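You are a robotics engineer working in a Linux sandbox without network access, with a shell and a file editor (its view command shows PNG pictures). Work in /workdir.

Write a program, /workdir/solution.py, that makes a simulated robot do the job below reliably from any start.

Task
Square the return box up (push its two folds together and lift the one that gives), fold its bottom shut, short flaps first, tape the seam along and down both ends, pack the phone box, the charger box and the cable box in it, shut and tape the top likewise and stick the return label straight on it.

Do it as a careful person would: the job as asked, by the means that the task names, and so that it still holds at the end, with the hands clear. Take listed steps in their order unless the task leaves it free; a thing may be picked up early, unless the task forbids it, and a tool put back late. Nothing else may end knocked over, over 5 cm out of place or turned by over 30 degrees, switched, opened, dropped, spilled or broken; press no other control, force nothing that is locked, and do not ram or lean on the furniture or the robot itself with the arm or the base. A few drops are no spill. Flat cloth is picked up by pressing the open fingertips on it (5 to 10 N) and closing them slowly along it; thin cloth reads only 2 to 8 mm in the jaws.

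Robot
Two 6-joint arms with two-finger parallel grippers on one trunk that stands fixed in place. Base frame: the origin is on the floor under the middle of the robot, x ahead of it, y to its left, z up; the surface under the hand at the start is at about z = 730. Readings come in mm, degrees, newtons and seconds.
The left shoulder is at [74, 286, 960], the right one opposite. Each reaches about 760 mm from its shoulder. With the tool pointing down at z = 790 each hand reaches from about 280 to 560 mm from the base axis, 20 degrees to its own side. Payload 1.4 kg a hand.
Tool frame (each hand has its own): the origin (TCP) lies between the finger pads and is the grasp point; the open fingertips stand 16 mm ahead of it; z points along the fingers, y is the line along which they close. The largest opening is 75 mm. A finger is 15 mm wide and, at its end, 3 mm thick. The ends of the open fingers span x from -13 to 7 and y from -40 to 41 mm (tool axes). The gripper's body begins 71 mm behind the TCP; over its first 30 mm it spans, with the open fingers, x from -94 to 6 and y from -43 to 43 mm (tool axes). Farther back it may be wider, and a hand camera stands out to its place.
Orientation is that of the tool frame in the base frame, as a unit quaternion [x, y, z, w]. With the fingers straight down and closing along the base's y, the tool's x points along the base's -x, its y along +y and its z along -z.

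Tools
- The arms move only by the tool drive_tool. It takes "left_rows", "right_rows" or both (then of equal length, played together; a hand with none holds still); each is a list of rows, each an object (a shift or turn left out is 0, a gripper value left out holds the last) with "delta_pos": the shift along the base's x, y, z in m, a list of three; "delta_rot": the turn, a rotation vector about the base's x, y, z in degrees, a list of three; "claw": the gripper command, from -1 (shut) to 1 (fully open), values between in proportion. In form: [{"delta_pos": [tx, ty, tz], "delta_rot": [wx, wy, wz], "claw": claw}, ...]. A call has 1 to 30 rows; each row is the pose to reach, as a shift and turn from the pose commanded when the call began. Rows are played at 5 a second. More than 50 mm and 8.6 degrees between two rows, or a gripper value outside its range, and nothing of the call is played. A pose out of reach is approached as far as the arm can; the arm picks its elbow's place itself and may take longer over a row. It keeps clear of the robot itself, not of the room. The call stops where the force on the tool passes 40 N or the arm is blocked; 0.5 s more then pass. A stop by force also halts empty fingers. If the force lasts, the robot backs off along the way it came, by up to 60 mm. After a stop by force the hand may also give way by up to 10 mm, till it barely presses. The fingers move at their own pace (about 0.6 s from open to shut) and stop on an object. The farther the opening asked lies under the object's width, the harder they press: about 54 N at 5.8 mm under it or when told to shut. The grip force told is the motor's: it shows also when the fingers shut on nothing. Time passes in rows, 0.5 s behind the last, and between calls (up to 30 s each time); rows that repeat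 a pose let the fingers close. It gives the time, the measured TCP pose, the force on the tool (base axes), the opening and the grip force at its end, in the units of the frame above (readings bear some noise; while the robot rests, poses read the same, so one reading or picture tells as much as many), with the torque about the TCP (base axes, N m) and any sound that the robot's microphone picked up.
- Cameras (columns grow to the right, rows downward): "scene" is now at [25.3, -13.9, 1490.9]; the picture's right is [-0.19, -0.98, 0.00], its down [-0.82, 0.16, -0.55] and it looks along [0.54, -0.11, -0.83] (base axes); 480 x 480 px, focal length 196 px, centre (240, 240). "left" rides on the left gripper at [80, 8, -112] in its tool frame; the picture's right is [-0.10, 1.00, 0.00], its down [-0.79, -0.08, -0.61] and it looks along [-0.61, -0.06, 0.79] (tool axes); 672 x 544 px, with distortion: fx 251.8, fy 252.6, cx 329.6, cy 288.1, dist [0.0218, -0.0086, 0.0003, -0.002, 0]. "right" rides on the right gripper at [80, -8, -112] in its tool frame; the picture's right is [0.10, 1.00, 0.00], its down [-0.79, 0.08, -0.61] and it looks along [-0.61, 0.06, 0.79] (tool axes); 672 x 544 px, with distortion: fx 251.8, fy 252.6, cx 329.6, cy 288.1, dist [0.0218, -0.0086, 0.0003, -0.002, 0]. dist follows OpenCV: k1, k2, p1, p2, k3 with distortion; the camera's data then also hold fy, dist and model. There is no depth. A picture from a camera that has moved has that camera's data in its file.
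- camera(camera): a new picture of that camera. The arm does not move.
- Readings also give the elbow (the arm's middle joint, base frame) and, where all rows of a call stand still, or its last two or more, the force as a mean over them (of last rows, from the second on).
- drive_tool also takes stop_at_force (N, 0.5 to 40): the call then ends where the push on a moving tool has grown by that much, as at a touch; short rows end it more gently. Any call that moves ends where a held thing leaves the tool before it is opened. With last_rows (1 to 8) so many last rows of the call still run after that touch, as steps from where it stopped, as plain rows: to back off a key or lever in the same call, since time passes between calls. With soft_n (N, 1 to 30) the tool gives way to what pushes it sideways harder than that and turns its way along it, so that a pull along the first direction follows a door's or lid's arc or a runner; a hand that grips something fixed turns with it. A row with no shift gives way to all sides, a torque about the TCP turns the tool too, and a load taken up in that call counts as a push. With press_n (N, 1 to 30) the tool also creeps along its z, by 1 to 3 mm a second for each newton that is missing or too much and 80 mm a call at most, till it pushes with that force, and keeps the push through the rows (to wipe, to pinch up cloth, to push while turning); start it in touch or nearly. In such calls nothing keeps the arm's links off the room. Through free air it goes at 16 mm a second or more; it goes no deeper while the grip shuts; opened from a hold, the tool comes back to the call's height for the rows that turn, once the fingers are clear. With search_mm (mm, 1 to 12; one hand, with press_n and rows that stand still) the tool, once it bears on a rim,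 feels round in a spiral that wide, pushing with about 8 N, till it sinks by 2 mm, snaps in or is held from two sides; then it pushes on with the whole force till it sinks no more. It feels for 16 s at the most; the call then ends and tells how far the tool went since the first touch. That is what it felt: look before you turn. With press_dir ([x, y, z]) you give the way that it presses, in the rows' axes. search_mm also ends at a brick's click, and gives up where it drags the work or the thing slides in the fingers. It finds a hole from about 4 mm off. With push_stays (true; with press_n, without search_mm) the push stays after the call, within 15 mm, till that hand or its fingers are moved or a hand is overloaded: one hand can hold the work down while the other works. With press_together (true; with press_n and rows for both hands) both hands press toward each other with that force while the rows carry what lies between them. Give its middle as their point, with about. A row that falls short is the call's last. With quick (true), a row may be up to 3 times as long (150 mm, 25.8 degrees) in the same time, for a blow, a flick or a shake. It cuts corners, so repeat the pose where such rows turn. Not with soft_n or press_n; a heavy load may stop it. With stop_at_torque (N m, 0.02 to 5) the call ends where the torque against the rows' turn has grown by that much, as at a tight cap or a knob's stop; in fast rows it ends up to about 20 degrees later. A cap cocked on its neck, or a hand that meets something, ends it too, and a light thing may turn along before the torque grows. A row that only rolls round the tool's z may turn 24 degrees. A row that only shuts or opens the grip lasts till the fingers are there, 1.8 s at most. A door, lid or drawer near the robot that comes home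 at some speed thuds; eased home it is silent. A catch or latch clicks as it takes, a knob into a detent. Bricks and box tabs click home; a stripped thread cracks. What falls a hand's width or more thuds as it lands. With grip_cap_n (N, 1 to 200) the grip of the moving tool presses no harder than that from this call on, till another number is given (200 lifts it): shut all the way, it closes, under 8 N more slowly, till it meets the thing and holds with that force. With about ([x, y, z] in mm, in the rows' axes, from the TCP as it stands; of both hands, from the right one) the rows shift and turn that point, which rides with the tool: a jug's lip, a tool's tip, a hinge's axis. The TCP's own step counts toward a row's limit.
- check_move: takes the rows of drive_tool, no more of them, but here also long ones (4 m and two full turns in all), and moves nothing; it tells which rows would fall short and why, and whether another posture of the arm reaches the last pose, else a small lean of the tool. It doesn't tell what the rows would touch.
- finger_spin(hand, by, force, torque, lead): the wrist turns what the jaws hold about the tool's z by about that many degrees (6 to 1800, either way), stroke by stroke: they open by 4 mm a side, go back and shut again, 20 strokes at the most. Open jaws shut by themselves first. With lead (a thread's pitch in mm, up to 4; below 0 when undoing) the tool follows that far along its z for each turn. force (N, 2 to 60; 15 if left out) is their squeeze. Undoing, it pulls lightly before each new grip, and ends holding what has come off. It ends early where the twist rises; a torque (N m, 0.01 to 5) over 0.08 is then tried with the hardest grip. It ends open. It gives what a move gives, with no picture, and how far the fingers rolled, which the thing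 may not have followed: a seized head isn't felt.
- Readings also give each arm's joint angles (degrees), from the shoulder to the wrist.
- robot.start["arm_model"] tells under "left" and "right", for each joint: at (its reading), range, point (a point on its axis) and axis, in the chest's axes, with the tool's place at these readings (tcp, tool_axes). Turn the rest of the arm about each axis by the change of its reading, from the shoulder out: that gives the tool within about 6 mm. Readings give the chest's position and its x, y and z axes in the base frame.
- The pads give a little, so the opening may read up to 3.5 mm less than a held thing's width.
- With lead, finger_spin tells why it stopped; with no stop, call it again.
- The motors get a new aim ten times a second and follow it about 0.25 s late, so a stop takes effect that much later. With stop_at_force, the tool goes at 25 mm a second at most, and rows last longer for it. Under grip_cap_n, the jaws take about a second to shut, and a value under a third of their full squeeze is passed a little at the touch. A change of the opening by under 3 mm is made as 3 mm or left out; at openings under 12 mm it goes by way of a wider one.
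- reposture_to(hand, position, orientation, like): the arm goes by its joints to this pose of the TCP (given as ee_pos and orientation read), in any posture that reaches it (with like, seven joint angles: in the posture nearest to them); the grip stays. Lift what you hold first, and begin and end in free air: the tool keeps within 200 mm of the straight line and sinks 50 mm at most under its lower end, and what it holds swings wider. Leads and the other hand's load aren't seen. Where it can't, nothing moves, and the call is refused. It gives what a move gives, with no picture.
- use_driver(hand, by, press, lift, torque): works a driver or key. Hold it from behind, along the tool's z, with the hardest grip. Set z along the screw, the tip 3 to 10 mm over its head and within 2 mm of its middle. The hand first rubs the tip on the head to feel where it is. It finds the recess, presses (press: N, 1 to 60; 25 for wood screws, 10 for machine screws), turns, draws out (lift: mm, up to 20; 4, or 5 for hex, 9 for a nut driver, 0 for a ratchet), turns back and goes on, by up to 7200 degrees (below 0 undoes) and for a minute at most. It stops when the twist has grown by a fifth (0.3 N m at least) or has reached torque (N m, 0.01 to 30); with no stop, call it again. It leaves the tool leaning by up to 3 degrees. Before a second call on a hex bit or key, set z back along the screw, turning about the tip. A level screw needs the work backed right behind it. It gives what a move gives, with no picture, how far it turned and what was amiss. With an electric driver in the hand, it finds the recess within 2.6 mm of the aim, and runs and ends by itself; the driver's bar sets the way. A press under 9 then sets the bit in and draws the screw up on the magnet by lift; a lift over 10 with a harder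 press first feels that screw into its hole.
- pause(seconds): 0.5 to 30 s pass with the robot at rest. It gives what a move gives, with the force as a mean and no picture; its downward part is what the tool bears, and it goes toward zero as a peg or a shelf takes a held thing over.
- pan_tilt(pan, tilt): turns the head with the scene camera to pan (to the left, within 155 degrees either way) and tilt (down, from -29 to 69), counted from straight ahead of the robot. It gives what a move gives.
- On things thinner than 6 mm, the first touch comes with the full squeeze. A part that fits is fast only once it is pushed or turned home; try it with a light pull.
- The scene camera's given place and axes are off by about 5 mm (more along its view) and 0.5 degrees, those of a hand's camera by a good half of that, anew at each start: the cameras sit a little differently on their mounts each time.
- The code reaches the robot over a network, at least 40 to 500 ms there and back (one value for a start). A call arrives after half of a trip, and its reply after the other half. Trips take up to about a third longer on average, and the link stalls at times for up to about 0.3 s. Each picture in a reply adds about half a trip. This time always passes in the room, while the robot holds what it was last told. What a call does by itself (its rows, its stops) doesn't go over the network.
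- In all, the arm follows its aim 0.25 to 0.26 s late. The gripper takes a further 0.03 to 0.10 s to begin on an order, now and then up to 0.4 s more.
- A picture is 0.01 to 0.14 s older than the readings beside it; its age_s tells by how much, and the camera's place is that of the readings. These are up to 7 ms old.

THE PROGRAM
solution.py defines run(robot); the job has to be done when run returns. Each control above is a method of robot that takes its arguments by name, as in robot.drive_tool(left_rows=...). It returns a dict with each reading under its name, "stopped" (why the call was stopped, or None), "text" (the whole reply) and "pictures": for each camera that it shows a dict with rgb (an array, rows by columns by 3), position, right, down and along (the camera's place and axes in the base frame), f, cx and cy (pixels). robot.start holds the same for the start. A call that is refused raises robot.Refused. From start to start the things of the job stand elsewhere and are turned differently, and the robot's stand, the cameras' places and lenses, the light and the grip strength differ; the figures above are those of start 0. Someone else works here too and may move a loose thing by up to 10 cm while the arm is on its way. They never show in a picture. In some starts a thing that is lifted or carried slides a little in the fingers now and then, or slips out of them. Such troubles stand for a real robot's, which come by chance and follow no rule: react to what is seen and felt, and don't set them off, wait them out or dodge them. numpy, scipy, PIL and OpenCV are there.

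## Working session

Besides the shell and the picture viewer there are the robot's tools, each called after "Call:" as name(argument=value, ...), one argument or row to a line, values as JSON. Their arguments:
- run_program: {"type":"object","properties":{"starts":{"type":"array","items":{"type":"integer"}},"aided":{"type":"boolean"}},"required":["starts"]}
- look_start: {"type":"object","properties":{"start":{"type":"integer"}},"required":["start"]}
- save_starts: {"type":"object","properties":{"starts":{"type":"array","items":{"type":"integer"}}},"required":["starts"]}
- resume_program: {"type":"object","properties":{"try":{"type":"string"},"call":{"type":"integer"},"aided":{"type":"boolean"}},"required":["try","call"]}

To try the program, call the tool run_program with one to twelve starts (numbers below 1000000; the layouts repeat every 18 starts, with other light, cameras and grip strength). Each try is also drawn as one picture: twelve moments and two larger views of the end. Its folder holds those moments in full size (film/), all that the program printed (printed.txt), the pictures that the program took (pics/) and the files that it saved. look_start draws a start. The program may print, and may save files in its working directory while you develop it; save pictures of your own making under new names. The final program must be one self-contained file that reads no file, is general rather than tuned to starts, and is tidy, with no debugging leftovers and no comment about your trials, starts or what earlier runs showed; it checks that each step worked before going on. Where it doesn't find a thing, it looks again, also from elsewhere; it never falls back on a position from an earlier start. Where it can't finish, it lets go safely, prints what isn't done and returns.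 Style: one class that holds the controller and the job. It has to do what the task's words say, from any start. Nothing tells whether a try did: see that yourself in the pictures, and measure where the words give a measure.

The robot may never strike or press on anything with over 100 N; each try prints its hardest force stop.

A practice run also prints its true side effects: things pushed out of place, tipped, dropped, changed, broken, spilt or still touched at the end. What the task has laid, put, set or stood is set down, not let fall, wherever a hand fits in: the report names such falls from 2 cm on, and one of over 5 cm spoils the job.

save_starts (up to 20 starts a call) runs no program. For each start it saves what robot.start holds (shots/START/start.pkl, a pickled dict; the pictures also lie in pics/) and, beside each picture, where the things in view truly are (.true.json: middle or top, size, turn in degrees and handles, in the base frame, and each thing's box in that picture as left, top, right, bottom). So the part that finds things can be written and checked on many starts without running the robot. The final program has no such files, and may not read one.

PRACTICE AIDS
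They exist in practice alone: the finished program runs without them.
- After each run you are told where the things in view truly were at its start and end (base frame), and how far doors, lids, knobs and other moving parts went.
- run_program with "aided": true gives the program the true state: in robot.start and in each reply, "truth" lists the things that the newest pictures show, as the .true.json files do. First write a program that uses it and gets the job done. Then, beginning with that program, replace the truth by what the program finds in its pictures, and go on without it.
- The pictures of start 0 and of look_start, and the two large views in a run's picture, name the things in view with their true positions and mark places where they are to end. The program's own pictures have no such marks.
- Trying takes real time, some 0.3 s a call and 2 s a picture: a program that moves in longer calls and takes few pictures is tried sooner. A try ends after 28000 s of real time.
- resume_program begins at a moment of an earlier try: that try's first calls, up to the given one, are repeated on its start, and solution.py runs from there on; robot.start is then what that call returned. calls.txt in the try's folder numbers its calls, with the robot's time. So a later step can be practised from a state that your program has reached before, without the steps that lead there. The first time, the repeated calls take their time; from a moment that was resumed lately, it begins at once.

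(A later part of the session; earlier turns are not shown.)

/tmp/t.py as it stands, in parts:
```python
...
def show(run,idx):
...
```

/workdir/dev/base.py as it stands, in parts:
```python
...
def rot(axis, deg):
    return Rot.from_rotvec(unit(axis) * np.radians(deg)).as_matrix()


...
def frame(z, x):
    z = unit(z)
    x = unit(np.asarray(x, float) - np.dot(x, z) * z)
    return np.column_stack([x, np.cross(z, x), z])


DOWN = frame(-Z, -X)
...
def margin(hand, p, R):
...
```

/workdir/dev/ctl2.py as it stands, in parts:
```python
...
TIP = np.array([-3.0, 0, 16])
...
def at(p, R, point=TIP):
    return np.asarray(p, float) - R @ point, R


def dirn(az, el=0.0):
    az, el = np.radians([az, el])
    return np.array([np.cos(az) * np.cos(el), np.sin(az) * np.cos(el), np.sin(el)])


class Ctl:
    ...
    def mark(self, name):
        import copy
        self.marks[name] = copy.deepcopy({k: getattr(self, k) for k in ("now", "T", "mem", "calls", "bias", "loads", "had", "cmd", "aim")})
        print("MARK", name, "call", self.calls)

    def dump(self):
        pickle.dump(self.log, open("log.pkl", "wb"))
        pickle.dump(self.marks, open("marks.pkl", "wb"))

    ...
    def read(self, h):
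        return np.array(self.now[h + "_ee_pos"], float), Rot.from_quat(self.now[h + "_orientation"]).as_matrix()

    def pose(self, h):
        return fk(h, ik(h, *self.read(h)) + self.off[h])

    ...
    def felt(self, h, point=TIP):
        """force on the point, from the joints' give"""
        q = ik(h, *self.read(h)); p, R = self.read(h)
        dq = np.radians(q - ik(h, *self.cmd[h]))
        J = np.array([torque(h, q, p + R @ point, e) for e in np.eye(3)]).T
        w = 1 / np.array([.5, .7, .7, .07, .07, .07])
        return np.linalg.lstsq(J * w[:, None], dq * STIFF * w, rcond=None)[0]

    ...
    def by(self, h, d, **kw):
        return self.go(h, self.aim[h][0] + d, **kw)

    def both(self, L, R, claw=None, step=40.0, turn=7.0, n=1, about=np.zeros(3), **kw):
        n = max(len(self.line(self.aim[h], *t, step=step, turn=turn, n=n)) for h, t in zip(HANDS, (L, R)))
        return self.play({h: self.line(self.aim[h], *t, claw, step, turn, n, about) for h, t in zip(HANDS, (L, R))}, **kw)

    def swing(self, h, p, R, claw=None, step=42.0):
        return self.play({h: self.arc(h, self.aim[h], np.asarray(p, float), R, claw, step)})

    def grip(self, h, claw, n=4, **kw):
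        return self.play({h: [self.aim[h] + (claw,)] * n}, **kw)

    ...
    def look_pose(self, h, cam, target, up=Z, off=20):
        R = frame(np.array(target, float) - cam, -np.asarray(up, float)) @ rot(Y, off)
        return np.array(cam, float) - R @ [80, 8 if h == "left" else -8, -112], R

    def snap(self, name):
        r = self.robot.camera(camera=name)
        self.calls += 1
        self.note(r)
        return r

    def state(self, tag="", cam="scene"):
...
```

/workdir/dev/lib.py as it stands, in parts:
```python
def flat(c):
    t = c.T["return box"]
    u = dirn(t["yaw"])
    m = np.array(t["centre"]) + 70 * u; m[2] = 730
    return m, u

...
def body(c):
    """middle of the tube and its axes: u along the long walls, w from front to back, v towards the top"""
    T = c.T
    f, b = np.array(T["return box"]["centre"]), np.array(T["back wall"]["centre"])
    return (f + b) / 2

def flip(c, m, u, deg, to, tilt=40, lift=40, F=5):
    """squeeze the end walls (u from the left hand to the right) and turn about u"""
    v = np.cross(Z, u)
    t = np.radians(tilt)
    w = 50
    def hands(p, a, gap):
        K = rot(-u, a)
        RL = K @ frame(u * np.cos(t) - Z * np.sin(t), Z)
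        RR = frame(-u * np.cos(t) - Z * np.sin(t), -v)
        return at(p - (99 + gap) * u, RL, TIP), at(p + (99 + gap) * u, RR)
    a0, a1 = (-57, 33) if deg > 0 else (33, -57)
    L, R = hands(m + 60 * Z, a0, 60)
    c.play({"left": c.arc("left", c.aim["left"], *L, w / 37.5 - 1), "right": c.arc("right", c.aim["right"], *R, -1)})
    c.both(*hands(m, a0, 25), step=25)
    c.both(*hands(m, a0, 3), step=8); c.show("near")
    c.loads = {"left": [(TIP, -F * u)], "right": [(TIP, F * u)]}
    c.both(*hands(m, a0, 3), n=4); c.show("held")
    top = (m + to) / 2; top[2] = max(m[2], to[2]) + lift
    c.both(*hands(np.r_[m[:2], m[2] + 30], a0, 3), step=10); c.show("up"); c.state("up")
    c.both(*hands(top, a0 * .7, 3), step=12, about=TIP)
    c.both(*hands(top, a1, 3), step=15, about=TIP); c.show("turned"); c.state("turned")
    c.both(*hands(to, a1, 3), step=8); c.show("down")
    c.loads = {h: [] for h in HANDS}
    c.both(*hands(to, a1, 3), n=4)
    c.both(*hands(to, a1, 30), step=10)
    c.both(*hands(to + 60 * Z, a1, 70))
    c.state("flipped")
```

View /workdir/tmp/a.png

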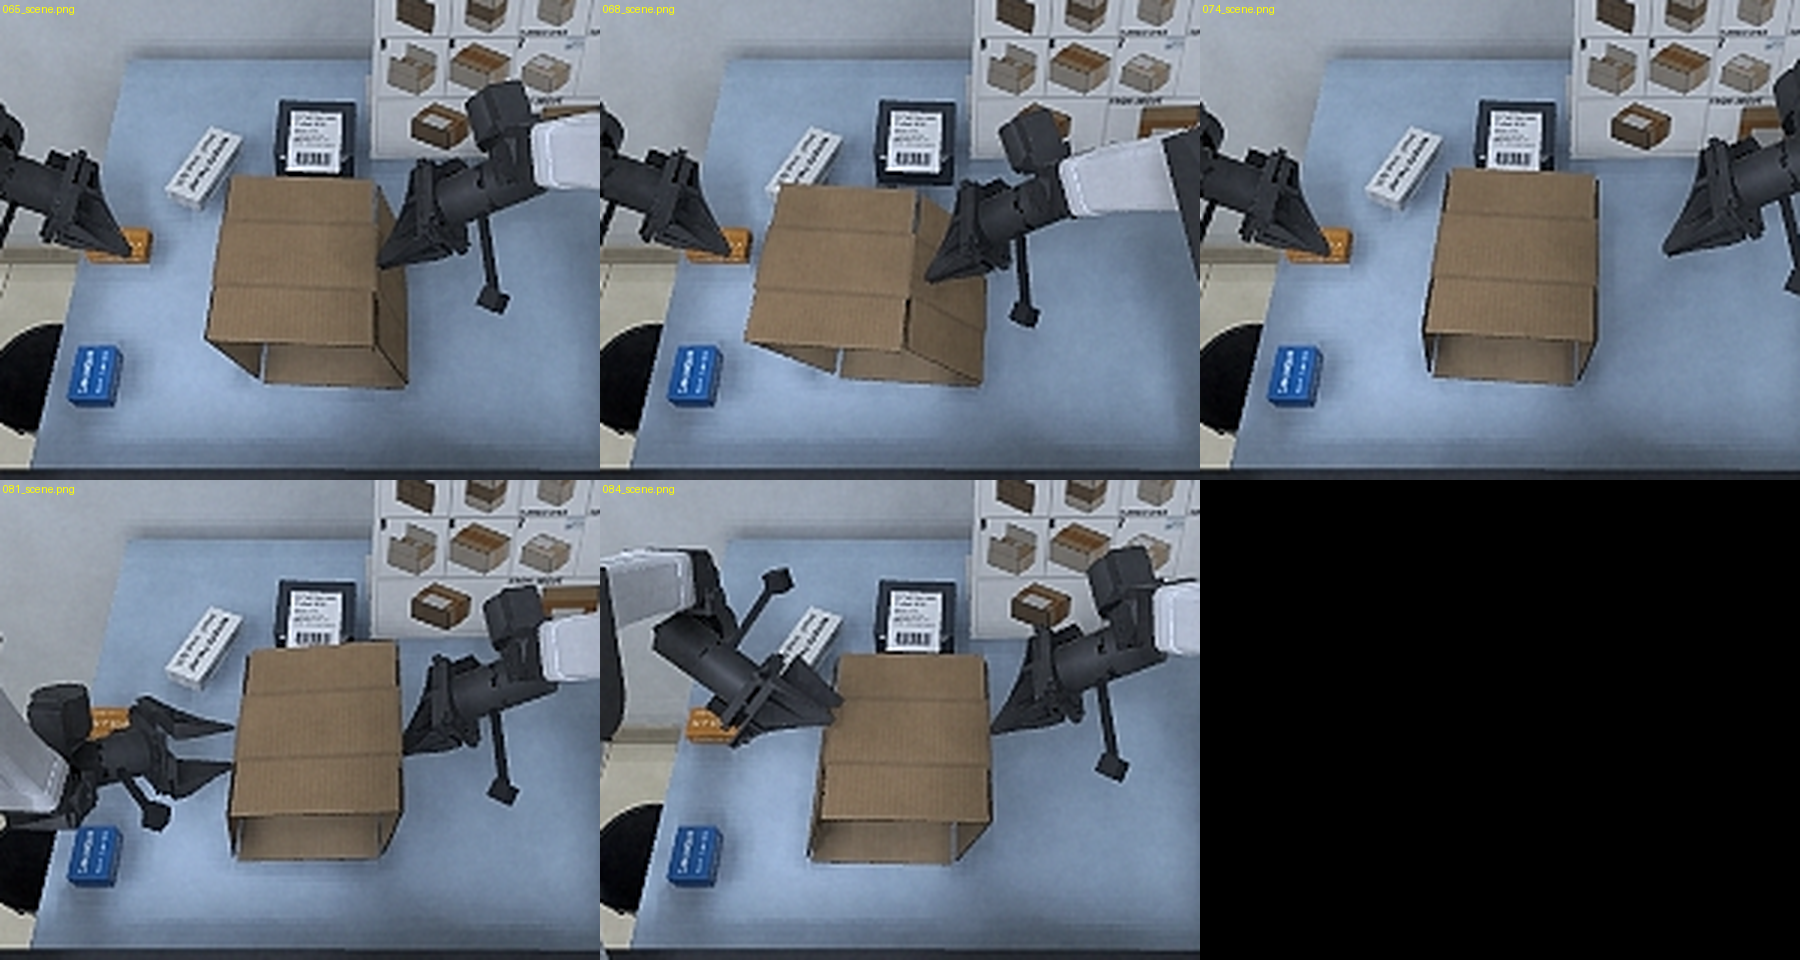

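```bash
cd /workdir/dev; cat > e12.py <<'E'

START, RESUME = 7, ("015_start7", "flat")

def go(c, robot):
    m, u = flat(c)
    t = np.radians(45)
    RL = frame(-Z * np.cos(t) + u * np.sin(t), -X)
    A = m - 165 * u
    c.go("left", *at(A - 15 * u + 30 * Z, RL), claw=-1)
    c.go("left", *at(A - 3 * u + 3 * Z, RL), step=8)
    c.loads["left"] = [(TIP, 8 * Z)]
    c.grip("left", None)
    for name, R, w in (("closed", DOWN, -1), ("closed y+", rot(X, 40) @ DOWN, -1), ("closed -x", rot(Y, -30) @ DOWN, -1), ("closed +x", rot(Y, 25) @ DOWN, -1), ("open", DOWN, 0.4), ("open -x", rot(Y, -30) @ DOWN, 0.4), ("open +x", rot(Y, 25) @ DOWN, 0.4)):
        p = m + 125 * u + 15 * Z
        c.go("right", *at(p + 25 * Z, R), claw=w, n=4)
        c.go("right", *at(p + 2 * Z, R), step=8)
        c.loads["right"] = [(TIP, 5 * Z)]
        c.grip("right", None)
        out = []
        for k in range(3):
            c.by("right", -22 * u, step=8)
            F = c.felt("right"); out.append("%.2f (%.1f, %.0f)" % (F @ u / F[2], F[2], (c.pose("right")[0] - c.aim["right"][0]) @ u))
        print(name, out)
        c.by("right", (c.pose("right")[0] - c.aim["right"][0]) @ u * u)
        c.loads["right"] = []
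        c.by("right", 25 * Z, n=3)
    c.state()
E
./mk e12.py
```

```text
calls 59 OK
```

Call:
resume_program(
  try="015_start7",
  call=31,
  aided=true,
)

```text
start 7: the program ran to its end; ended at 153 s after 60 calls; force stops 0; side effects: wc carton is still touched; picture: runs/020_start7/film.png
truly, at the start (base frame, mm): return box middle [505.0, -211.0, 732.0], turned -106.0 degrees; phone box middle [645.0, 193.0, 745.0], turned 156.0 degrees; return box inside top [467.0, -199.0, 803.0], turned -106.0 degrees; charger box middle [359.0, 53.0, 747.0], turned -37.0 degrees; cable box middle [525.0, 16.0, 743.0], turned -146.0 degrees; return label middle [647.0, 22.0, 805.0], turned -92.0 degrees; return box front bottom flap middle [427.0, -188.0, 732.0], turned to 0.0 degrees (shut 90.0, open 0.0); return box left bottom flap middle [438.0, -165.0, 738.0], turned to 0.0 degrees (shut 90.0, open 0.0); return box back bottom flap middle [388.0, -322.0, 741.0], turned to 0.0 degrees (shut 90.0, open 0.0); return box left wall middle [512.0, -187.0, 738.0], turned to 2.0 degrees (shut 90.0, open 0.0); return box back wall middle [466.0, -345.0, 741.0], turned to 178.0 degrees (shut 90.0, open 0.0); return box left top flap middle [587.0, -209.0, 738.0], turned to 0.0 degrees (shut 90.0, open 0.0); return box front top flap middle [583.0, -234.0, 732.0], turned to 0.0 degrees (shut 90.0, open 0.0); return box back top flap middle [544.0, -368.0, 741.0], turned to 0.0 degrees (shut 90.0, open 0.0); label feeder middle [673.0, 21.0, 767.0], turned -92.0 degrees
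truly, at the end (base frame, mm): return box middle [411.0, -6.0, 735.0], turned -93.0 degrees; phone box middle [645.0, 193.0, 745.0], turned 156.0 degrees; return box inside top [372.0, -6.0, 807.0], turned -93.0 degrees; charger box middle [302.0, 298.0, 747.0], turned 0.0 degrees; cable box middle [502.0, 299.0, 743.0], turned 90.0 degrees; return label middle [647.0, 22.0, 805.0], turned -92.0 degrees; return box back wall middle [403.0, -146.0, 739.0], turned to 178.0 degrees (shut 90.0, open 0.0); return box left wall middle [413.0, 19.0, 742.0], turned to 2.0 degrees (shut 90.0, open 0.0); return box back top flap middle [484.0, -151.0, 739.0], turned to 0.0 degrees (shut 90.0, open 0.0); return box back bottom flap middle [322.0, -141.0, 739.0], turned to 0.0 degrees (shut 90.0, open 0.0); return box left bottom flap middle [336.0, 23.0, 742.0], turned to 0.0 degrees (shut 90.0, open 0.0); return box left top flap middle [490.0, 14.0, 742.0], turned to 0.0 degrees (shut 90.0, open 0.0); return box front bottom flap middle [330.0, -1.0, 735.0], turned to 0.1 degrees (shut 90.0, open 0.0); return box front top flap middle [493.0, -11.0, 735.0], turned to 0.0 degrees (shut 90.0, open 0.0); label feeder middle [673.0, 21.0, 767.0], turned -92.0 degrees; box leaflet middle [776.0, -274.0, 863.0], turned -89.0 degrees
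truly, parts that move: return box front bottom flap turns from 90 (shut) to 0 (open) degrees: 0 at the start, 0 to 0.1 on the way, 0.1 at the end; return box left bottom flap turns from 90 (shut) to 0 (open) degrees: 0 at the start, 0 to 0 on the way, 0 at the end; return box back bottom flap turns from 90 (shut) to 0 (open) degrees: 0 at the start, 0 to 0 on the way, 0 at the end; return box left wall turns from 90 (shut) to 0 (open) degrees: 2 at the start, 2 to 2 on the way, 2 at the end; return box back wall turns from 90 (shut) to 0 (open) degrees: 178 at the start, 178 to 178 on the way, 178 at the end; return box left top flap turns from 90 (shut) to 0 (open) degrees: 0 at the start, 0 to 0 on the way, 0 at the end; return box front top flap turns from 90 (shut) to 0 (open) degrees: 0 at the start, 0 to 0 on the way, 0 at the end; return box back top flap turns from 90 (shut) to 0 (open) degrees: 0 at the start, 0 to 0 on the way, 0 at the end
closed ['0.32 (2.7, 9)', '0.49 (3.1, 13)', '0.56 (3.8, 15)']
closed y+ ['0.55 (7.5, 13)', '0.66 (8.2, 15)', '0.71 (8.5, 16)']
closed -x ['0.47 (5.8, 20)', '0.52 (8.1, 28)', '0.58 (8.4, 34)']
closed +x ['0.34 (4.8, 12)', '0.46 (5.0, 15)', '0.56 (4.9, 18)']
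open ['0.27 (3.2, 9)', '0.45 (4.4, 14)', '0.40 (5.0, 15)']
open -x ['0.26 (9.0, 17)', '0.42 (10.9, 32)', '0.52 (10.8, 39)']
open +x ['0.27 (5.4, 11)', '0.40 (5.5, 16)', '0.44 (5.8, 17)']
 #91 in [372.0, -6.0, 807.0] -93.0 front [411.0, -6.0, 735.0] -93.0 2 walls 2 178 ? bot lrfb 0 ? 0 0 top 0 ? 0 0
```

```bash
cd /workdir/dev; python3 - <<'E'
s=open('lib.py').read()
s=s.replace('''c.both(*hands(np.r_[m[:2], m[2] + 30], a0, 3), step=10); c.show("up"); c.state("up")''','''c.state("held")
    c.both(*hands(np.r_[m[:2], m[2] + 30], a0, 3), step=5); c.show("up"); c.state("up")''')
s=s.replace("c.both(*hands(to + 60 * Z, a1, 70))","c.both(*hands(to + 30 * Z, 0, 60))")
open('lib.py','w').write(s)
E
cat > e13.py <<'E'

START, RESUME = 7, ("019_start7", "squared")

def go(c, robot):
    m = body(c); u = dirn(c.T["return box"]["yaw"])
    flip(c, m, u, 90, np.r_[m[:2], 846], F=10)
    c.mark("standing")
    c.snap("left"); c.snap("right")
E
./mk e13.py
```

```text
calls 11 OK
```

Call:
resume_program(
  try="019_start7",
  call=56,
  aided=true,
)

```text
start 7: the program ran to its end; ended at 125 s after 17 calls; force stops 0; side effects: none; picture: runs/021_start7/film.png
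truly, at the start (base frame, mm): return box middle [505.0, -211.0, 732.0], turned -106.0 degrees; phone box middle [645.0, 193.0, 745.0], turned 156.0 degrees; return box inside top [467.0, -199.0, 803.0], turned -106.0 degrees; charger box middle [359.0, 53.0, 747.0], turned -37.0 degrees; cable box middle [525.0, 16.0, 743.0], turned -146.0 degrees; return label middle [647.0, 22.0, 805.0], turned -92.0 degrees; return box front bottom flap middle [427.0, -188.0, 732.0], turned to 0.0 degrees (shut 90.0, open 0.0); return box left bottom flap middle [438.0, -165.0, 738.0], turned to 0.0 degrees (shut 90.0, open 0.0); return box back bottom flap middle [388.0, -322.0, 741.0], turned to 0.0 degrees (shut 90.0, open 0.0); return box left wall middle [512.0, -187.0, 738.0], turned to 2.0 degrees (shut 90.0, open 0.0); return box back wall middle [466.0, -345.0, 741.0], turned to 178.0 degrees (shut 90.0, open 0.0); return box left top flap middle [587.0, -209.0, 738.0], turned to 0.0 degrees (shut 90.0, open 0.0); return box front top flap middle [583.0, -234.0, 732.0], turned to 0.0 degrees (shut 90.0, open 0.0); return box back top flap middle [544.0, -368.0, 741.0], turned to 0.0 degrees (shut 90.0, open 0.0); label feeder middle [673.0, 21.0, 767.0], turned -92.0 degrees
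truly, at the end (base frame, mm): return box middle [388.0, 167.0, 732.0], turned -81.0 degrees; phone box middle [645.0, 193.0, 745.0], turned 156.0 degrees; charger box middle [302.0, 298.0, 747.0], turned 0.0 degrees; cable box middle [505.0, 321.0, 743.0], turned 83.0 degrees; return label middle [647.0, 22.0, 805.0], turned -92.0 degrees; return box back top flap middle [480.0, 106.0, 852.0], turned to 1.6 degrees (shut 90.0, open 0.0); return box back wall middle [400.0, 93.0, 853.0], turned to 122.9 degrees (shut 90.0, open 0.0); return box left top flap middle [455.0, 238.0, 794.0], turned to 0.0 degrees (shut 90.0, open 0.0); return box left wall middle [379.0, 225.0, 794.0], turned to 57.1 degrees (shut 90.0, open 0.0); return box back bottom flap middle [320.0, 80.0, 853.0], turned to 0.0 degrees (shut 90.0, open 0.0); return box left bottom flap middle [302.0, 213.0, 794.0], turned to 0.0 degrees (shut 90.0, open 0.0); return box front top flap middle [468.0, 180.0, 733.0], turned to 1.3 degrees (shut 90.0, open 0.0); return box right top flap middle [486.0, 47.0, 791.0], turned to -0.0 degrees (shut 90.0, open 0.0); return box right wall middle [409.0, 35.0, 791.0], turned to 57.1 degrees (shut 90.0, open 0.0); return box front bottom flap middle [308.0, 154.0, 732.0], turned to 0.1 degrees (shut 90.0, open 0.0); return box right bottom flap middle [333.0, 22.0, 791.0], turned to 0.0 degrees (shut 90.0, open 0.0)
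truly, parts that move: return box front bottom flap turns from 90 (shut) to 0 (open) degrees: 0 at the start, 0 to 0.1 on the way, 0.1 at the end; return box left bottom flap turns from 90 (shut) to 0 (open) degrees: 0 at the start, 0 to 0 on the way, 0 at the end; return box back bottom flap turns from 90 (shut) to 0 (open) degrees: 0 at the start, 0 to 0 on the way, 0 at the end; return box left wall turns from 90 (shut) to 0 (open) degrees: 2 at the start, 2 to 135 on the way, 57.1 at the end; return box back wall turns from 90 (shut) to 0 (open) degrees: 178 at the start, 45 to 178 on the way, 122.9 at the end; return box left top flap turns from 90 (shut) to 0 (open) degrees: 0 at the start, 0 to 0 on the way, 0 at the end; return box front top flap turns from 90 (shut) to 0 (open) degrees: 0 at the start, 0 to 3 on the way, 1.3 at the end; return box back top flap turns from 90 (shut) to 0 (open) degrees: 0 at the start, 0 to 4.4 on the way, 1.6 at the end
near l [425. 125. 806.] err [2. 2. 2.] F [-2.2  1.9 -1.7] w 50.1
near r [411. -81. 804.] err [-1. -1.  1.] F [-0.2 -0.7  1.1] w 0.0
held l [420. 121. 805.] err [-3. -2.  1.] F [-1.4 10.4 -0.8] w 50.1
held r [414. -78. 806.] err [2. 2. 3.] F [ 0.2 -9.1  0.5] w 0.0
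held #61 in [376.0, 23.0, 803.0] -91.0 front [415.0, 22.0, 732.0] -91.0 0 walls 87 92 ? bot lrfb 0 0 0 0 top 0 ? 0 0
up l [410. 108. 838.] err [-13. -15.   5.] F [-0.4  3.5 -1. ] w 50.1
up r [413. -69. 840.] err [ 1. 11.  6.] F [ 1.  -4.8 -0.7] w 0.0
up #63 in [363.0, 77.0, 829.0] -86.0 front [404.0, 58.0, 760.0] -86.0 17 walls 42 137 ? bot lrfb 0 0 0 0 top 0 ? 0 0
turned l [421.  99. 899.] err [ -2. -24.  13.] F [-0.2  0.1  0.7] w 50.1
turned r [407. -57. 898.] err [-5. 23. 12.] F [ 0.4 -0.3 -0.8] w 0.0
turned #66 in [349.0, 80.0, 803.0] -90.0 front [388.0, 80.0, 732.0] -90.0 0 walls 72 107 ? bot lrfb 0 0 0 0 top 0 ? 0 0
down l [430.  91. 890.] err [  7. -33.  44.] F [-0.8 -0.2  6.2] w 50.1
down r [411. -54. 874.] err [-1. 26. 28.] F [-0.3 -2.2  1.7] w 0.0
flipped #71 in None None front [388.0, 167.0, 732.0] -81.0 0 walls 57 123 ? bot lrfb 0 0 0 0 top 0 ? 1 1
MARK standing call 71
```

```bash
cd /workdir/dev; cat > e14.py <<'E'

START, RESUME = 7, ("015_start7", "flat")

def go(c, robot):
    out = []
    P = np.array([400, -80, 860.0])
    c.go("left", *at([400, 200, 900], frame([0, -1, -1], -X)), claw=1)
    c.swing("left", *c.look_pose("left", np.array([400, 200, 1000.0]), [400, -80, 930], up=Z, off=-10) if 0 else at([430, 150, 900], frame([0.2, -1, -.6], -X)))
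    for x, w in (([-1, 0, 0], 1), ([0, -1, 0], 1), ([0, -1, 0], -0.5)):
        c.swing("right", *at(P, frame(-Z, x)), w)
        c.grip("right", w)
        out.append((c.snap("left")["pictures"]["left"], c.pose("right"), c.pose("left"), c.read("left"), c.now["right_gripper_width"]))
    pickle.dump(out, open("grip.pkl", "wb"))
E
python3 - <<'E'
import sys; sys.path.insert(0,'/workdir/dev')
exec(open('/workdir/dev/base.py').read()+open('/workdir/dev/ctl2.py').read())
# camera level with the other gripper, looking along -y
for camz in (940,):
  for az in (-90,-80,-70):
    for roll in (-90,-45,0,45,90,135,180):
      for off in (20,35,50):
        d=dirn(az,-10); R=frame(d,rot(d,roll)@(-Z))@rot(Y,off); cam=np.array([420,-80,930])-260*d
        p=cam-R@[80,8,-112]; m=margin('left',p,R)
        if m>10: print(az,roll,off,p.round(0),round(m))
E
```

```text
-90 -45 20 [440.  40. 983.] 12
-90 0 20 [412.  39. 988.] 34
-90 0 35 [412.  40. 953.] 44
-90 0 50 [412.  51. 918.] 37
-90 45 20 [388.  42. 972.] 40
-90 45 35 [413.  41. 947.] 44
-90 45 50 [439.  50. 922.] 47
-90 90 20 [383.  47. 944.] 16
-90 90 35 [419.  42. 943.] 14
-90 90 50 [454.  46. 944.] 13
-80 -45 20 [419.  42. 983.] 24
-80 -45 35 [395.  37. 958.] 20
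-80 0 20 [391.  36. 988.] 43
-80 0 35 [391.  37. 953.] 55
-80 0 50 [389.  47. 918.] 46
-80 45 20 [368.  35. 972.] 33
-80 45 35 [392.  38. 947.] 39
-80 45 50 [416.  51. 922.] 46
-80 90 20 [362.  39. 944.] 12
-80 90 35 [398.  40. 943.] 12
-80 90 50 [432.  50. 944.] 12
-70 -90 20 [412.  49. 960.] 13
-70 -45 20 [398.  40. 983.] 30
-70 -45 35 [375.  31. 958.] 33
-70 -45 50 [348.  30. 934.] 24
-70 0 20 [372.  29. 988.] 53
-70 0 35 [371.  30. 953.] 63
-70 0 50 [368.  40. 918.] 52
-70 45 20 [348.  24. 972.] 30
-70 45 35 [372.  32. 947.] 38
-70 45 50 [393.  49. 922.] 47
-70 90 20 [342.  27. 944.] 11
-70 90 35 [377.  34. 943.] 13
-70 90 50 [409.  50. 944.] 14
```

```bash
cd /workdir; ls; ls dev; ls runs | tail -5; cat dev/mk; cat dev/base.py; cat dev/ctl2.py
```

```text
dev
pics
runs
shots
solution.py
start0
tmp
base.py
camlib.py
ctl0.py
ctl1.py
ctl2.py
dry.py
e1.py
e10.py
e11.py
e12.py
e13.py
e14.py
e2.py
e3.py
e4.py
e5.py
e6.py
e7.py
e8.py
e9.py
edgefit.py
errmodel.py
kin.py
lg.py
lib.py
mk
pr.sh
v.py
017_start7
018_start7
019_start7
020_start7
021_start7
#!/bin/bash
cd /workdir/dev; cat base.py ctl2.py lib.py "$@" > ../solution.py; python3 dry.py 7
import numpy as np
import cv2
from scipy.spatial.transform import Rotation as Rot

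np.set_printoptions(precision=2, suppress=True, linewidth=170)
HANDS = ("left", "right")
X, Y, Z = np.eye(3)
LIM = np.array([[-148, 173], [-88, 118], [2, 175], [-88, 88], [2, 178], [-118, 118]], float)


def unit(v):
    v = np.asarray(v, float)
    return v / np.linalg.norm(v)


def rot(axis, deg):
    return Rot.from_rotvec(unit(axis) * np.radians(deg)).as_matrix()


def rotvec(R):
    return np.degrees(Rot.from_matrix(R).as_rotvec())


def frame(z, x):
    z = unit(z)
    x = unit(np.asarray(x, float) - np.dot(x, z) * z)
    return np.column_stack([x, np.cross(z, x), z])


DOWN = frame(-Z, -X)


def ik(hand, p, R):
    """joint angles (6) as read, or None"""
    s = 1.0 if hand == "left" else -1.0
    w = np.asarray(p, float) - 166.3 * R[:, 2] - 44.0 * R[:, 0] - [60.0, 300.0 * s, 960.0]
    az = np.arctan2(w[1], w[0])
    e = np.array([np.cos(az), np.sin(az), 0.0])
    n = np.cross(Z, e)
    z = R[:, 2]
    side = np.arcsin(np.clip(z @ n, -1, 1))
    pitch = np.arctan2(z @ e, z[2])
    if pitch < -np.pi / 4:
        pitch += 2 * np.pi
    r = w @ e - 20.0 - 74.0 * np.sin(pitch)
    h = w[2] - 74.0 * np.cos(pitch)
    a, b = 264.0, np.hypot(245.0, 60.0)
    c = (r * r + h * h - a * a - b * b) / (2 * a * b)
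    if abs(c) > 1:
        return None
    bend = np.arccos(c)
    q2 = np.arctan2(r, h) - np.arctan2(b * np.sin(bend), a + b * np.cos(bend))
    q3 = bend + np.arctan2(60.0, 245.0)
    a6 = np.cos(pitch) * e - np.sin(pitch) * Z
    roll = np.arctan2(np.cross(a6, R[:, 0]) @ z, a6 @ R[:, 0])
    return np.degrees([-s * az, q2, q3, pitch - q2 - q3, np.pi / 2 + s * side, -s * roll])


def margin(hand, p, R):
    q = ik(hand, p, R)
    if q is None:
        return -99.0
    m = np.minimum(q - LIM[:, 0], LIM[:, 1] - q)
    m[2] = min(m[2], q[2] - 20)
    return m.min()


def fk_points(hand, q):
    s = 1.0 if hand == "left" else -1.0
    q = np.radians(q)
    az = -s * q[0]
    e = np.array([np.cos(az), np.sin(az), 0.0])
    n = np.cross(Z, e)
    d = lambda t: np.sin(t) * e + np.cos(t) * Z
    sh = np.array([60.0, 300.0 * s, 960.0]) + 20 * e
    el = sh + 264 * d(q[1])
    w5 = el + 245 * d(q[1] + q[2]) + 60 * d(q[1] + q[2] - np.pi / 2)
    pitch = q[1] + q[2] + q[3]
    w = w5 + 74 * d(pitch)
    side = s * (q[4] - np.pi / 2)
    z = np.cos(side) * d(pitch) + np.sin(side) * n
    x = rot(z, np.degrees(-s * q[5])) @ d(pitch + np.pi / 2)
    return sh, el, w5, w, w + 166.3 * z + 44 * x, frame(z, x)


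def radial(hand, p, pitch, roll=0.0):
    e = np.array(p, float) - [60.0, 300.0 if hand == "left" else -300.0, p[2]]
    e = unit(e)
    return frame(np.sin(np.radians(pitch)) * e + np.cos(np.radians(pitch)) * Z, -e - Z * (pitch < 170)) @ rot(Z, roll)


def axes(h, q):
    s = 1.0 if h == "left" else -1.0
    sh, el, w5, w, tcp, R = fk_points(h, q)
    az = np.radians(-s * q[0])
    n = np.array([-np.sin(az), np.cos(az), 0.0])
    return np.array([-s * Z, n, n, n, -s * unit(np.cross(n, w - w5)), -s * R[:, 2]]), np.array([[60, 300 * s, 960.0], sh, el, w5, w, w])


def torque(h, q, at, F, T=np.zeros(3)):
    a, o = axes(h, q)
    return (a * (np.cross(at - o, F) / 1000 + T)).sum(1)


STIFF = np.array([80, 80, 80, 10, 10, 10.0])

import pickle
OFFS = {7: {"left": [-0.86, 0.79, -2.13, 2.96, -1.07, -1.13], "right": [-0.38, -0.22, -0.5, 0.79, -0.41, -0.2]},
        6: {"left": [0.98, 1.17, -1.16, 1.09, 2.32, 0.89], "right": [-0.71, 1.89, -2.24, 3.15, 0.55, 0.77]}}
TIP = np.array([-3.0, 0, 16])


def fk(h, q):
    return fk_points(h, q)[4:]


def blend(a, b, t):
    return a[0] + (b[0] - a[0]) * t, Rot.from_rotvec(np.radians(rotvec(b[1] @ a[1].T)) * t).as_matrix() @ a[1]


def at(p, R, point=TIP):
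    return np.asarray(p, float) - R @ point, R


def dirn(az, el=0.0):
    az, el = np.radians([az, el])
    return np.array([np.cos(az) * np.cos(el), np.sin(az) * np.cos(el), np.sin(el)])


class Ctl:
    def __init__(self, robot, start=7, resume=None):
        self.robot = robot
        self.now = robot.start
        self.off = {h: np.array(OFFS[start][h]) for h in HANDS}
        self.T = {}
        self.log = []
        self.mem = {}
        self.calls = 0
        self.bias = {h: np.zeros(6) for h in HANDS}
        self.loads = {h: [] for h in HANDS}
        self.had = {h: [] for h in HANDS}
        self.marks = {}
        if resume:
            self.__dict__.update(pickle.load(open("/workdir/runs/%s/marks.pkl" % resume[0], "rb"))[resume[1]])
        else:
            self.cmd = {h: (self.read(h)[0], DOWN) for h in HANDS}
            self.aim = {h: self.pose(h) for h in HANDS}
            self.note(robot.start)

    def mark(self, name):
        import copy
        self.marks[name] = copy.deepcopy({k: getattr(self, k) for k in ("now", "T", "mem", "calls", "bias", "loads", "had", "cmd", "aim")})
        print("MARK", name, "call", self.calls)

    def dump(self):
        pickle.dump(self.log, open("log.pkl", "wb"))
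        pickle.dump(self.marks, open("marks.pkl", "wb"))

    def defl(self, h, q, p, R, loads):
        return np.degrees(sum((torque(h, q, p + R @ a, np.asarray(F, float)) for a, F in loads), np.zeros(6)) / STIFF)

    def settle(self, h, n=2, gain=1.0):
        for _ in range(n):
            self.bias[h] = self.bias[h] + gain * (ik(h, *self.aim[h]) - ik(h, *self.pose(h)))
            self.play({h: [self.aim[h] + (None,)] * 2})

    def note(self, r):
        for t in r.get("truth", []):
            self.T[t["name"].replace("return box ", "")] = t

    def read(self, h):
        return np.array(self.now[h + "_ee_pos"], float), Rot.from_quat(self.now[h + "_orientation"]).as_matrix()

    def pose(self, h):
        return fk(h, ik(h, *self.read(h)) + self.off[h])

    def force(self, h):
        return np.array(self.now[h + "_contact_force"], float)

    def felt(self, h, point=TIP):
        """force on the point, from the joints' give"""
        q = ik(h, *self.read(h)); p, R = self.read(h)
        dq = np.radians(q - ik(h, *self.cmd[h]))
        J = np.array([torque(h, q, p + R @ point, e) for e in np.eye(3)]).T
        w = 1 / np.array([.5, .7, .7, .07, .07, .07])
        return np.linalg.lstsq(J * w[:, None], dq * STIFF * w, rcond=None)[0]

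    def play(self, paths, **kw):
        n = max(len(v) for v in paths.values())
        paths = {h: v + [v[-1]] * (n - len(v)) for h, v in paths.items()}
        conv = {}
        for h, v in paths.items():
            conv[h] = []
            for k, row in enumerate(v):
                p, R, c = row[:3]
                q = ik(h, p, R)
                if q is None or margin(h, p, R) < -1:
                    raise RuntimeError("out of reach %s %s %s" % (h, p, q))
                t = min(1.0, (k + 1) / min(n, 4))
                d = self.defl(h, q, p, R, row[3]) if len(row) > 3 else t * self.defl(h, q, p, R, self.loads[h]) + (1 - t) * self.defl(h, q, p, R, self.had[h])
                conv[h].append(fk(h, q - self.off[h] + self.bias[h] - d) + (c,))
            if len(v[-1]) > 3:
                self.loads[h] = v[-1][3]
            self.had[h] = list(self.loads[h])
        fine = {h: [] for h in conv}
        for k in range(n):
            prev = {h: v[k - 1] if k else self.cmd[h] for h, v in conv.items()}
            m = int(max(max(np.linalg.norm(v[k][0] - prev[h][0]) / 48, np.linalg.norm(rotvec(v[k][1] @ prev[h][1].T)) / 8.3) for h, v in conv.items())) + 1
            for h, v in conv.items():
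                fine[h] += [blend(prev[h], v[k], (j + 1) / m) + (v[k][2],) for j in range(m)]
        for i in range(0, len(fine[h]), 30):
            args = {}
            for h, v in fine.items():
                p0, R0 = self.cmd[h]
                rows = []
                for p, R, c in v[i:i + 30]:
                    row = {"delta_pos": ((p - p0) / 1000).tolist(), "delta_rot": rotvec(R @ R0.T).tolist()}
                    if c is not None:
                        row["claw"] = float(c)
                    rows.append(row)
                args[h + "_rows"] = rows
            self.now = self.robot.drive_tool(**args, **kw)
            self.calls += 1
            for h, v in fine.items():
                self.cmd[h] = v[i:i + 30][-1][:2]
            self.log.append(({h: ik(h, *self.cmd[h]) for h in HANDS}, {k: v for k, v in self.now.items() if k not in ("pictures", "truth")}))
            extra = [l for l in self.now["text"].split("\n") if l.split(":")[0] not in self.now]
            if extra:
                print("TEXT", extra)
            for k in self.now:
                if "sound" in k or "heard" in k:
                    print(k, self.now[k])
            if self.now["stopped"]:
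                print("STOPPED", self.now["stopped"])
                for h in paths:
                    self.cmd[h] = self.read(h)
                    self.aim[h] = self.pose(h)
                return False
        for h in paths:
            self.aim[h] = paths[h][-1][:2]
        return True

    def line(self, start, p, R=None, claw=None, step=40.0, turn=7.0, n=1, about=np.zeros(3)):
        p0, R0 = start[:2]
        p = np.asarray(p, float)
        R = R0 if R is None else R
        w = rotvec(R @ R0.T)
        n = max(n, int(np.ceil(max(np.linalg.norm(p - p0) / step, np.linalg.norm(w) / turn))))
        a0, a1 = p0 + R0 @ about, p + R @ about
        out = []
        for k in range(1, n + 1):
            Rk = Rot.from_rotvec(np.radians(w) * k / n).as_matrix() @ R0
            out.append((a0 + (a1 - a0) * k / n - Rk @ about, Rk, claw))
        return out

    def arc(self, h, start, p, R, claw=None, step=42.0):
        q0, q1 = ik(h, *start[:2]), ik(h, p, R)
        if q1 is None:
            raise RuntimeError("out of reach %s %s" % (h, p))
        n = 1
        while True:
            P = [fk(h, q0 + (q1 - q0) * k / n) for k in range(n + 1)]
            if all(np.linalg.norm(a[0] - b[0]) < step and np.linalg.norm(rotvec(a[1] @ b[1].T)) < 7.5 for a, b in zip(P, P[1:])):
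                return [x + (claw,) for x in P[1:]]
            n += 1

    def go(self, h, p, R=None, claw=None, step=40.0, turn=7.0, n=1, about=np.zeros(3), **kw):
        return self.play({h: self.line(self.aim[h], p, R, claw, step, turn, n, about)}, **kw)

    def by(self, h, d, **kw):
        return self.go(h, self.aim[h][0] + d, **kw)

    def both(self, L, R, claw=None, step=40.0, turn=7.0, n=1, about=np.zeros(3), **kw):
        n = max(len(self.line(self.aim[h], *t, step=step, turn=turn, n=n)) for h, t in zip(HANDS, (L, R)))
        return self.play({h: self.line(self.aim[h], *t, claw, step, turn, n, about) for h, t in zip(HANDS, (L, R))}, **kw)

    def swing(self, h, p, R, claw=None, step=42.0):
        return self.play({h: self.arc(h, self.aim[h], np.asarray(p, float), R, claw, step)})

    def grip(self, h, claw, n=4, **kw):
        return self.play({h: [self.aim[h] + (claw,)] * n}, **kw)

    def show(self, tag, hands=HANDS, point=TIP):
        for h in hands:
            p, R = self.pose(h)
            a = self.aim[h]
            print(tag, h[0], (p + R @ point).round(0), "err", (p + R @ point - a[0] - a[1] @ point).round(0), "F", self.felt(h, point).round(1), "w", self.now[h + "_gripper_width"])

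    def look_pose(self, h, cam, target, up=Z, off=20):
        R = frame(np.array(target, float) - cam, -np.asarray(up, float)) @ rot(Y, off)
        return np.array(cam, float) - R @ [80, 8 if h == "left" else -8, -112], R

    def snap(self, name):
        r = self.robot.camera(camera=name)
        self.calls += 1
        self.note(r)
        return r

    def state(self, tag="", cam="scene"):
        old, self.T = self.T, {}
        self.snap(cam)
        g = lambda n: "%s" % int(self.T[n]["now"]) if n in self.T else "?"
        b = self.T.get("inside", {})
        f = self.T.get("return box", {})
        print(tag, "#%d" % self.calls, "in", b.get("top"), b.get("yaw"), "front", f.get("centre"), f.get("yaw"), f.get("tilt"), "walls", g("left wall"), g("back wall"), g("right wall"),
              "bot lrfb", *[g(s + " bottom flap") for s in ("left", "right", "front", "back")], "top", *[g(s + " top flap") for s in ("left", "right", "front", "back")])
        self.T = {**old, **self.T}

    def park(self, h):
        s = 1 if h == "left" else -1
        p = np.array([300, 380 * s, 1000.0])
        self.swing(h, p, radial(h, p, 170))

    def best(self, h, p, z, xs):
        """the roll with the most room"""
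        return max((frame(z, x) for x in xs), key=lambda R: margin(h, *at(p, R)))


def run(robot):
    c = Ctl(robot, START, RESUME)
    try:
        go(c, robot)
    finally:
        c.dump()
```

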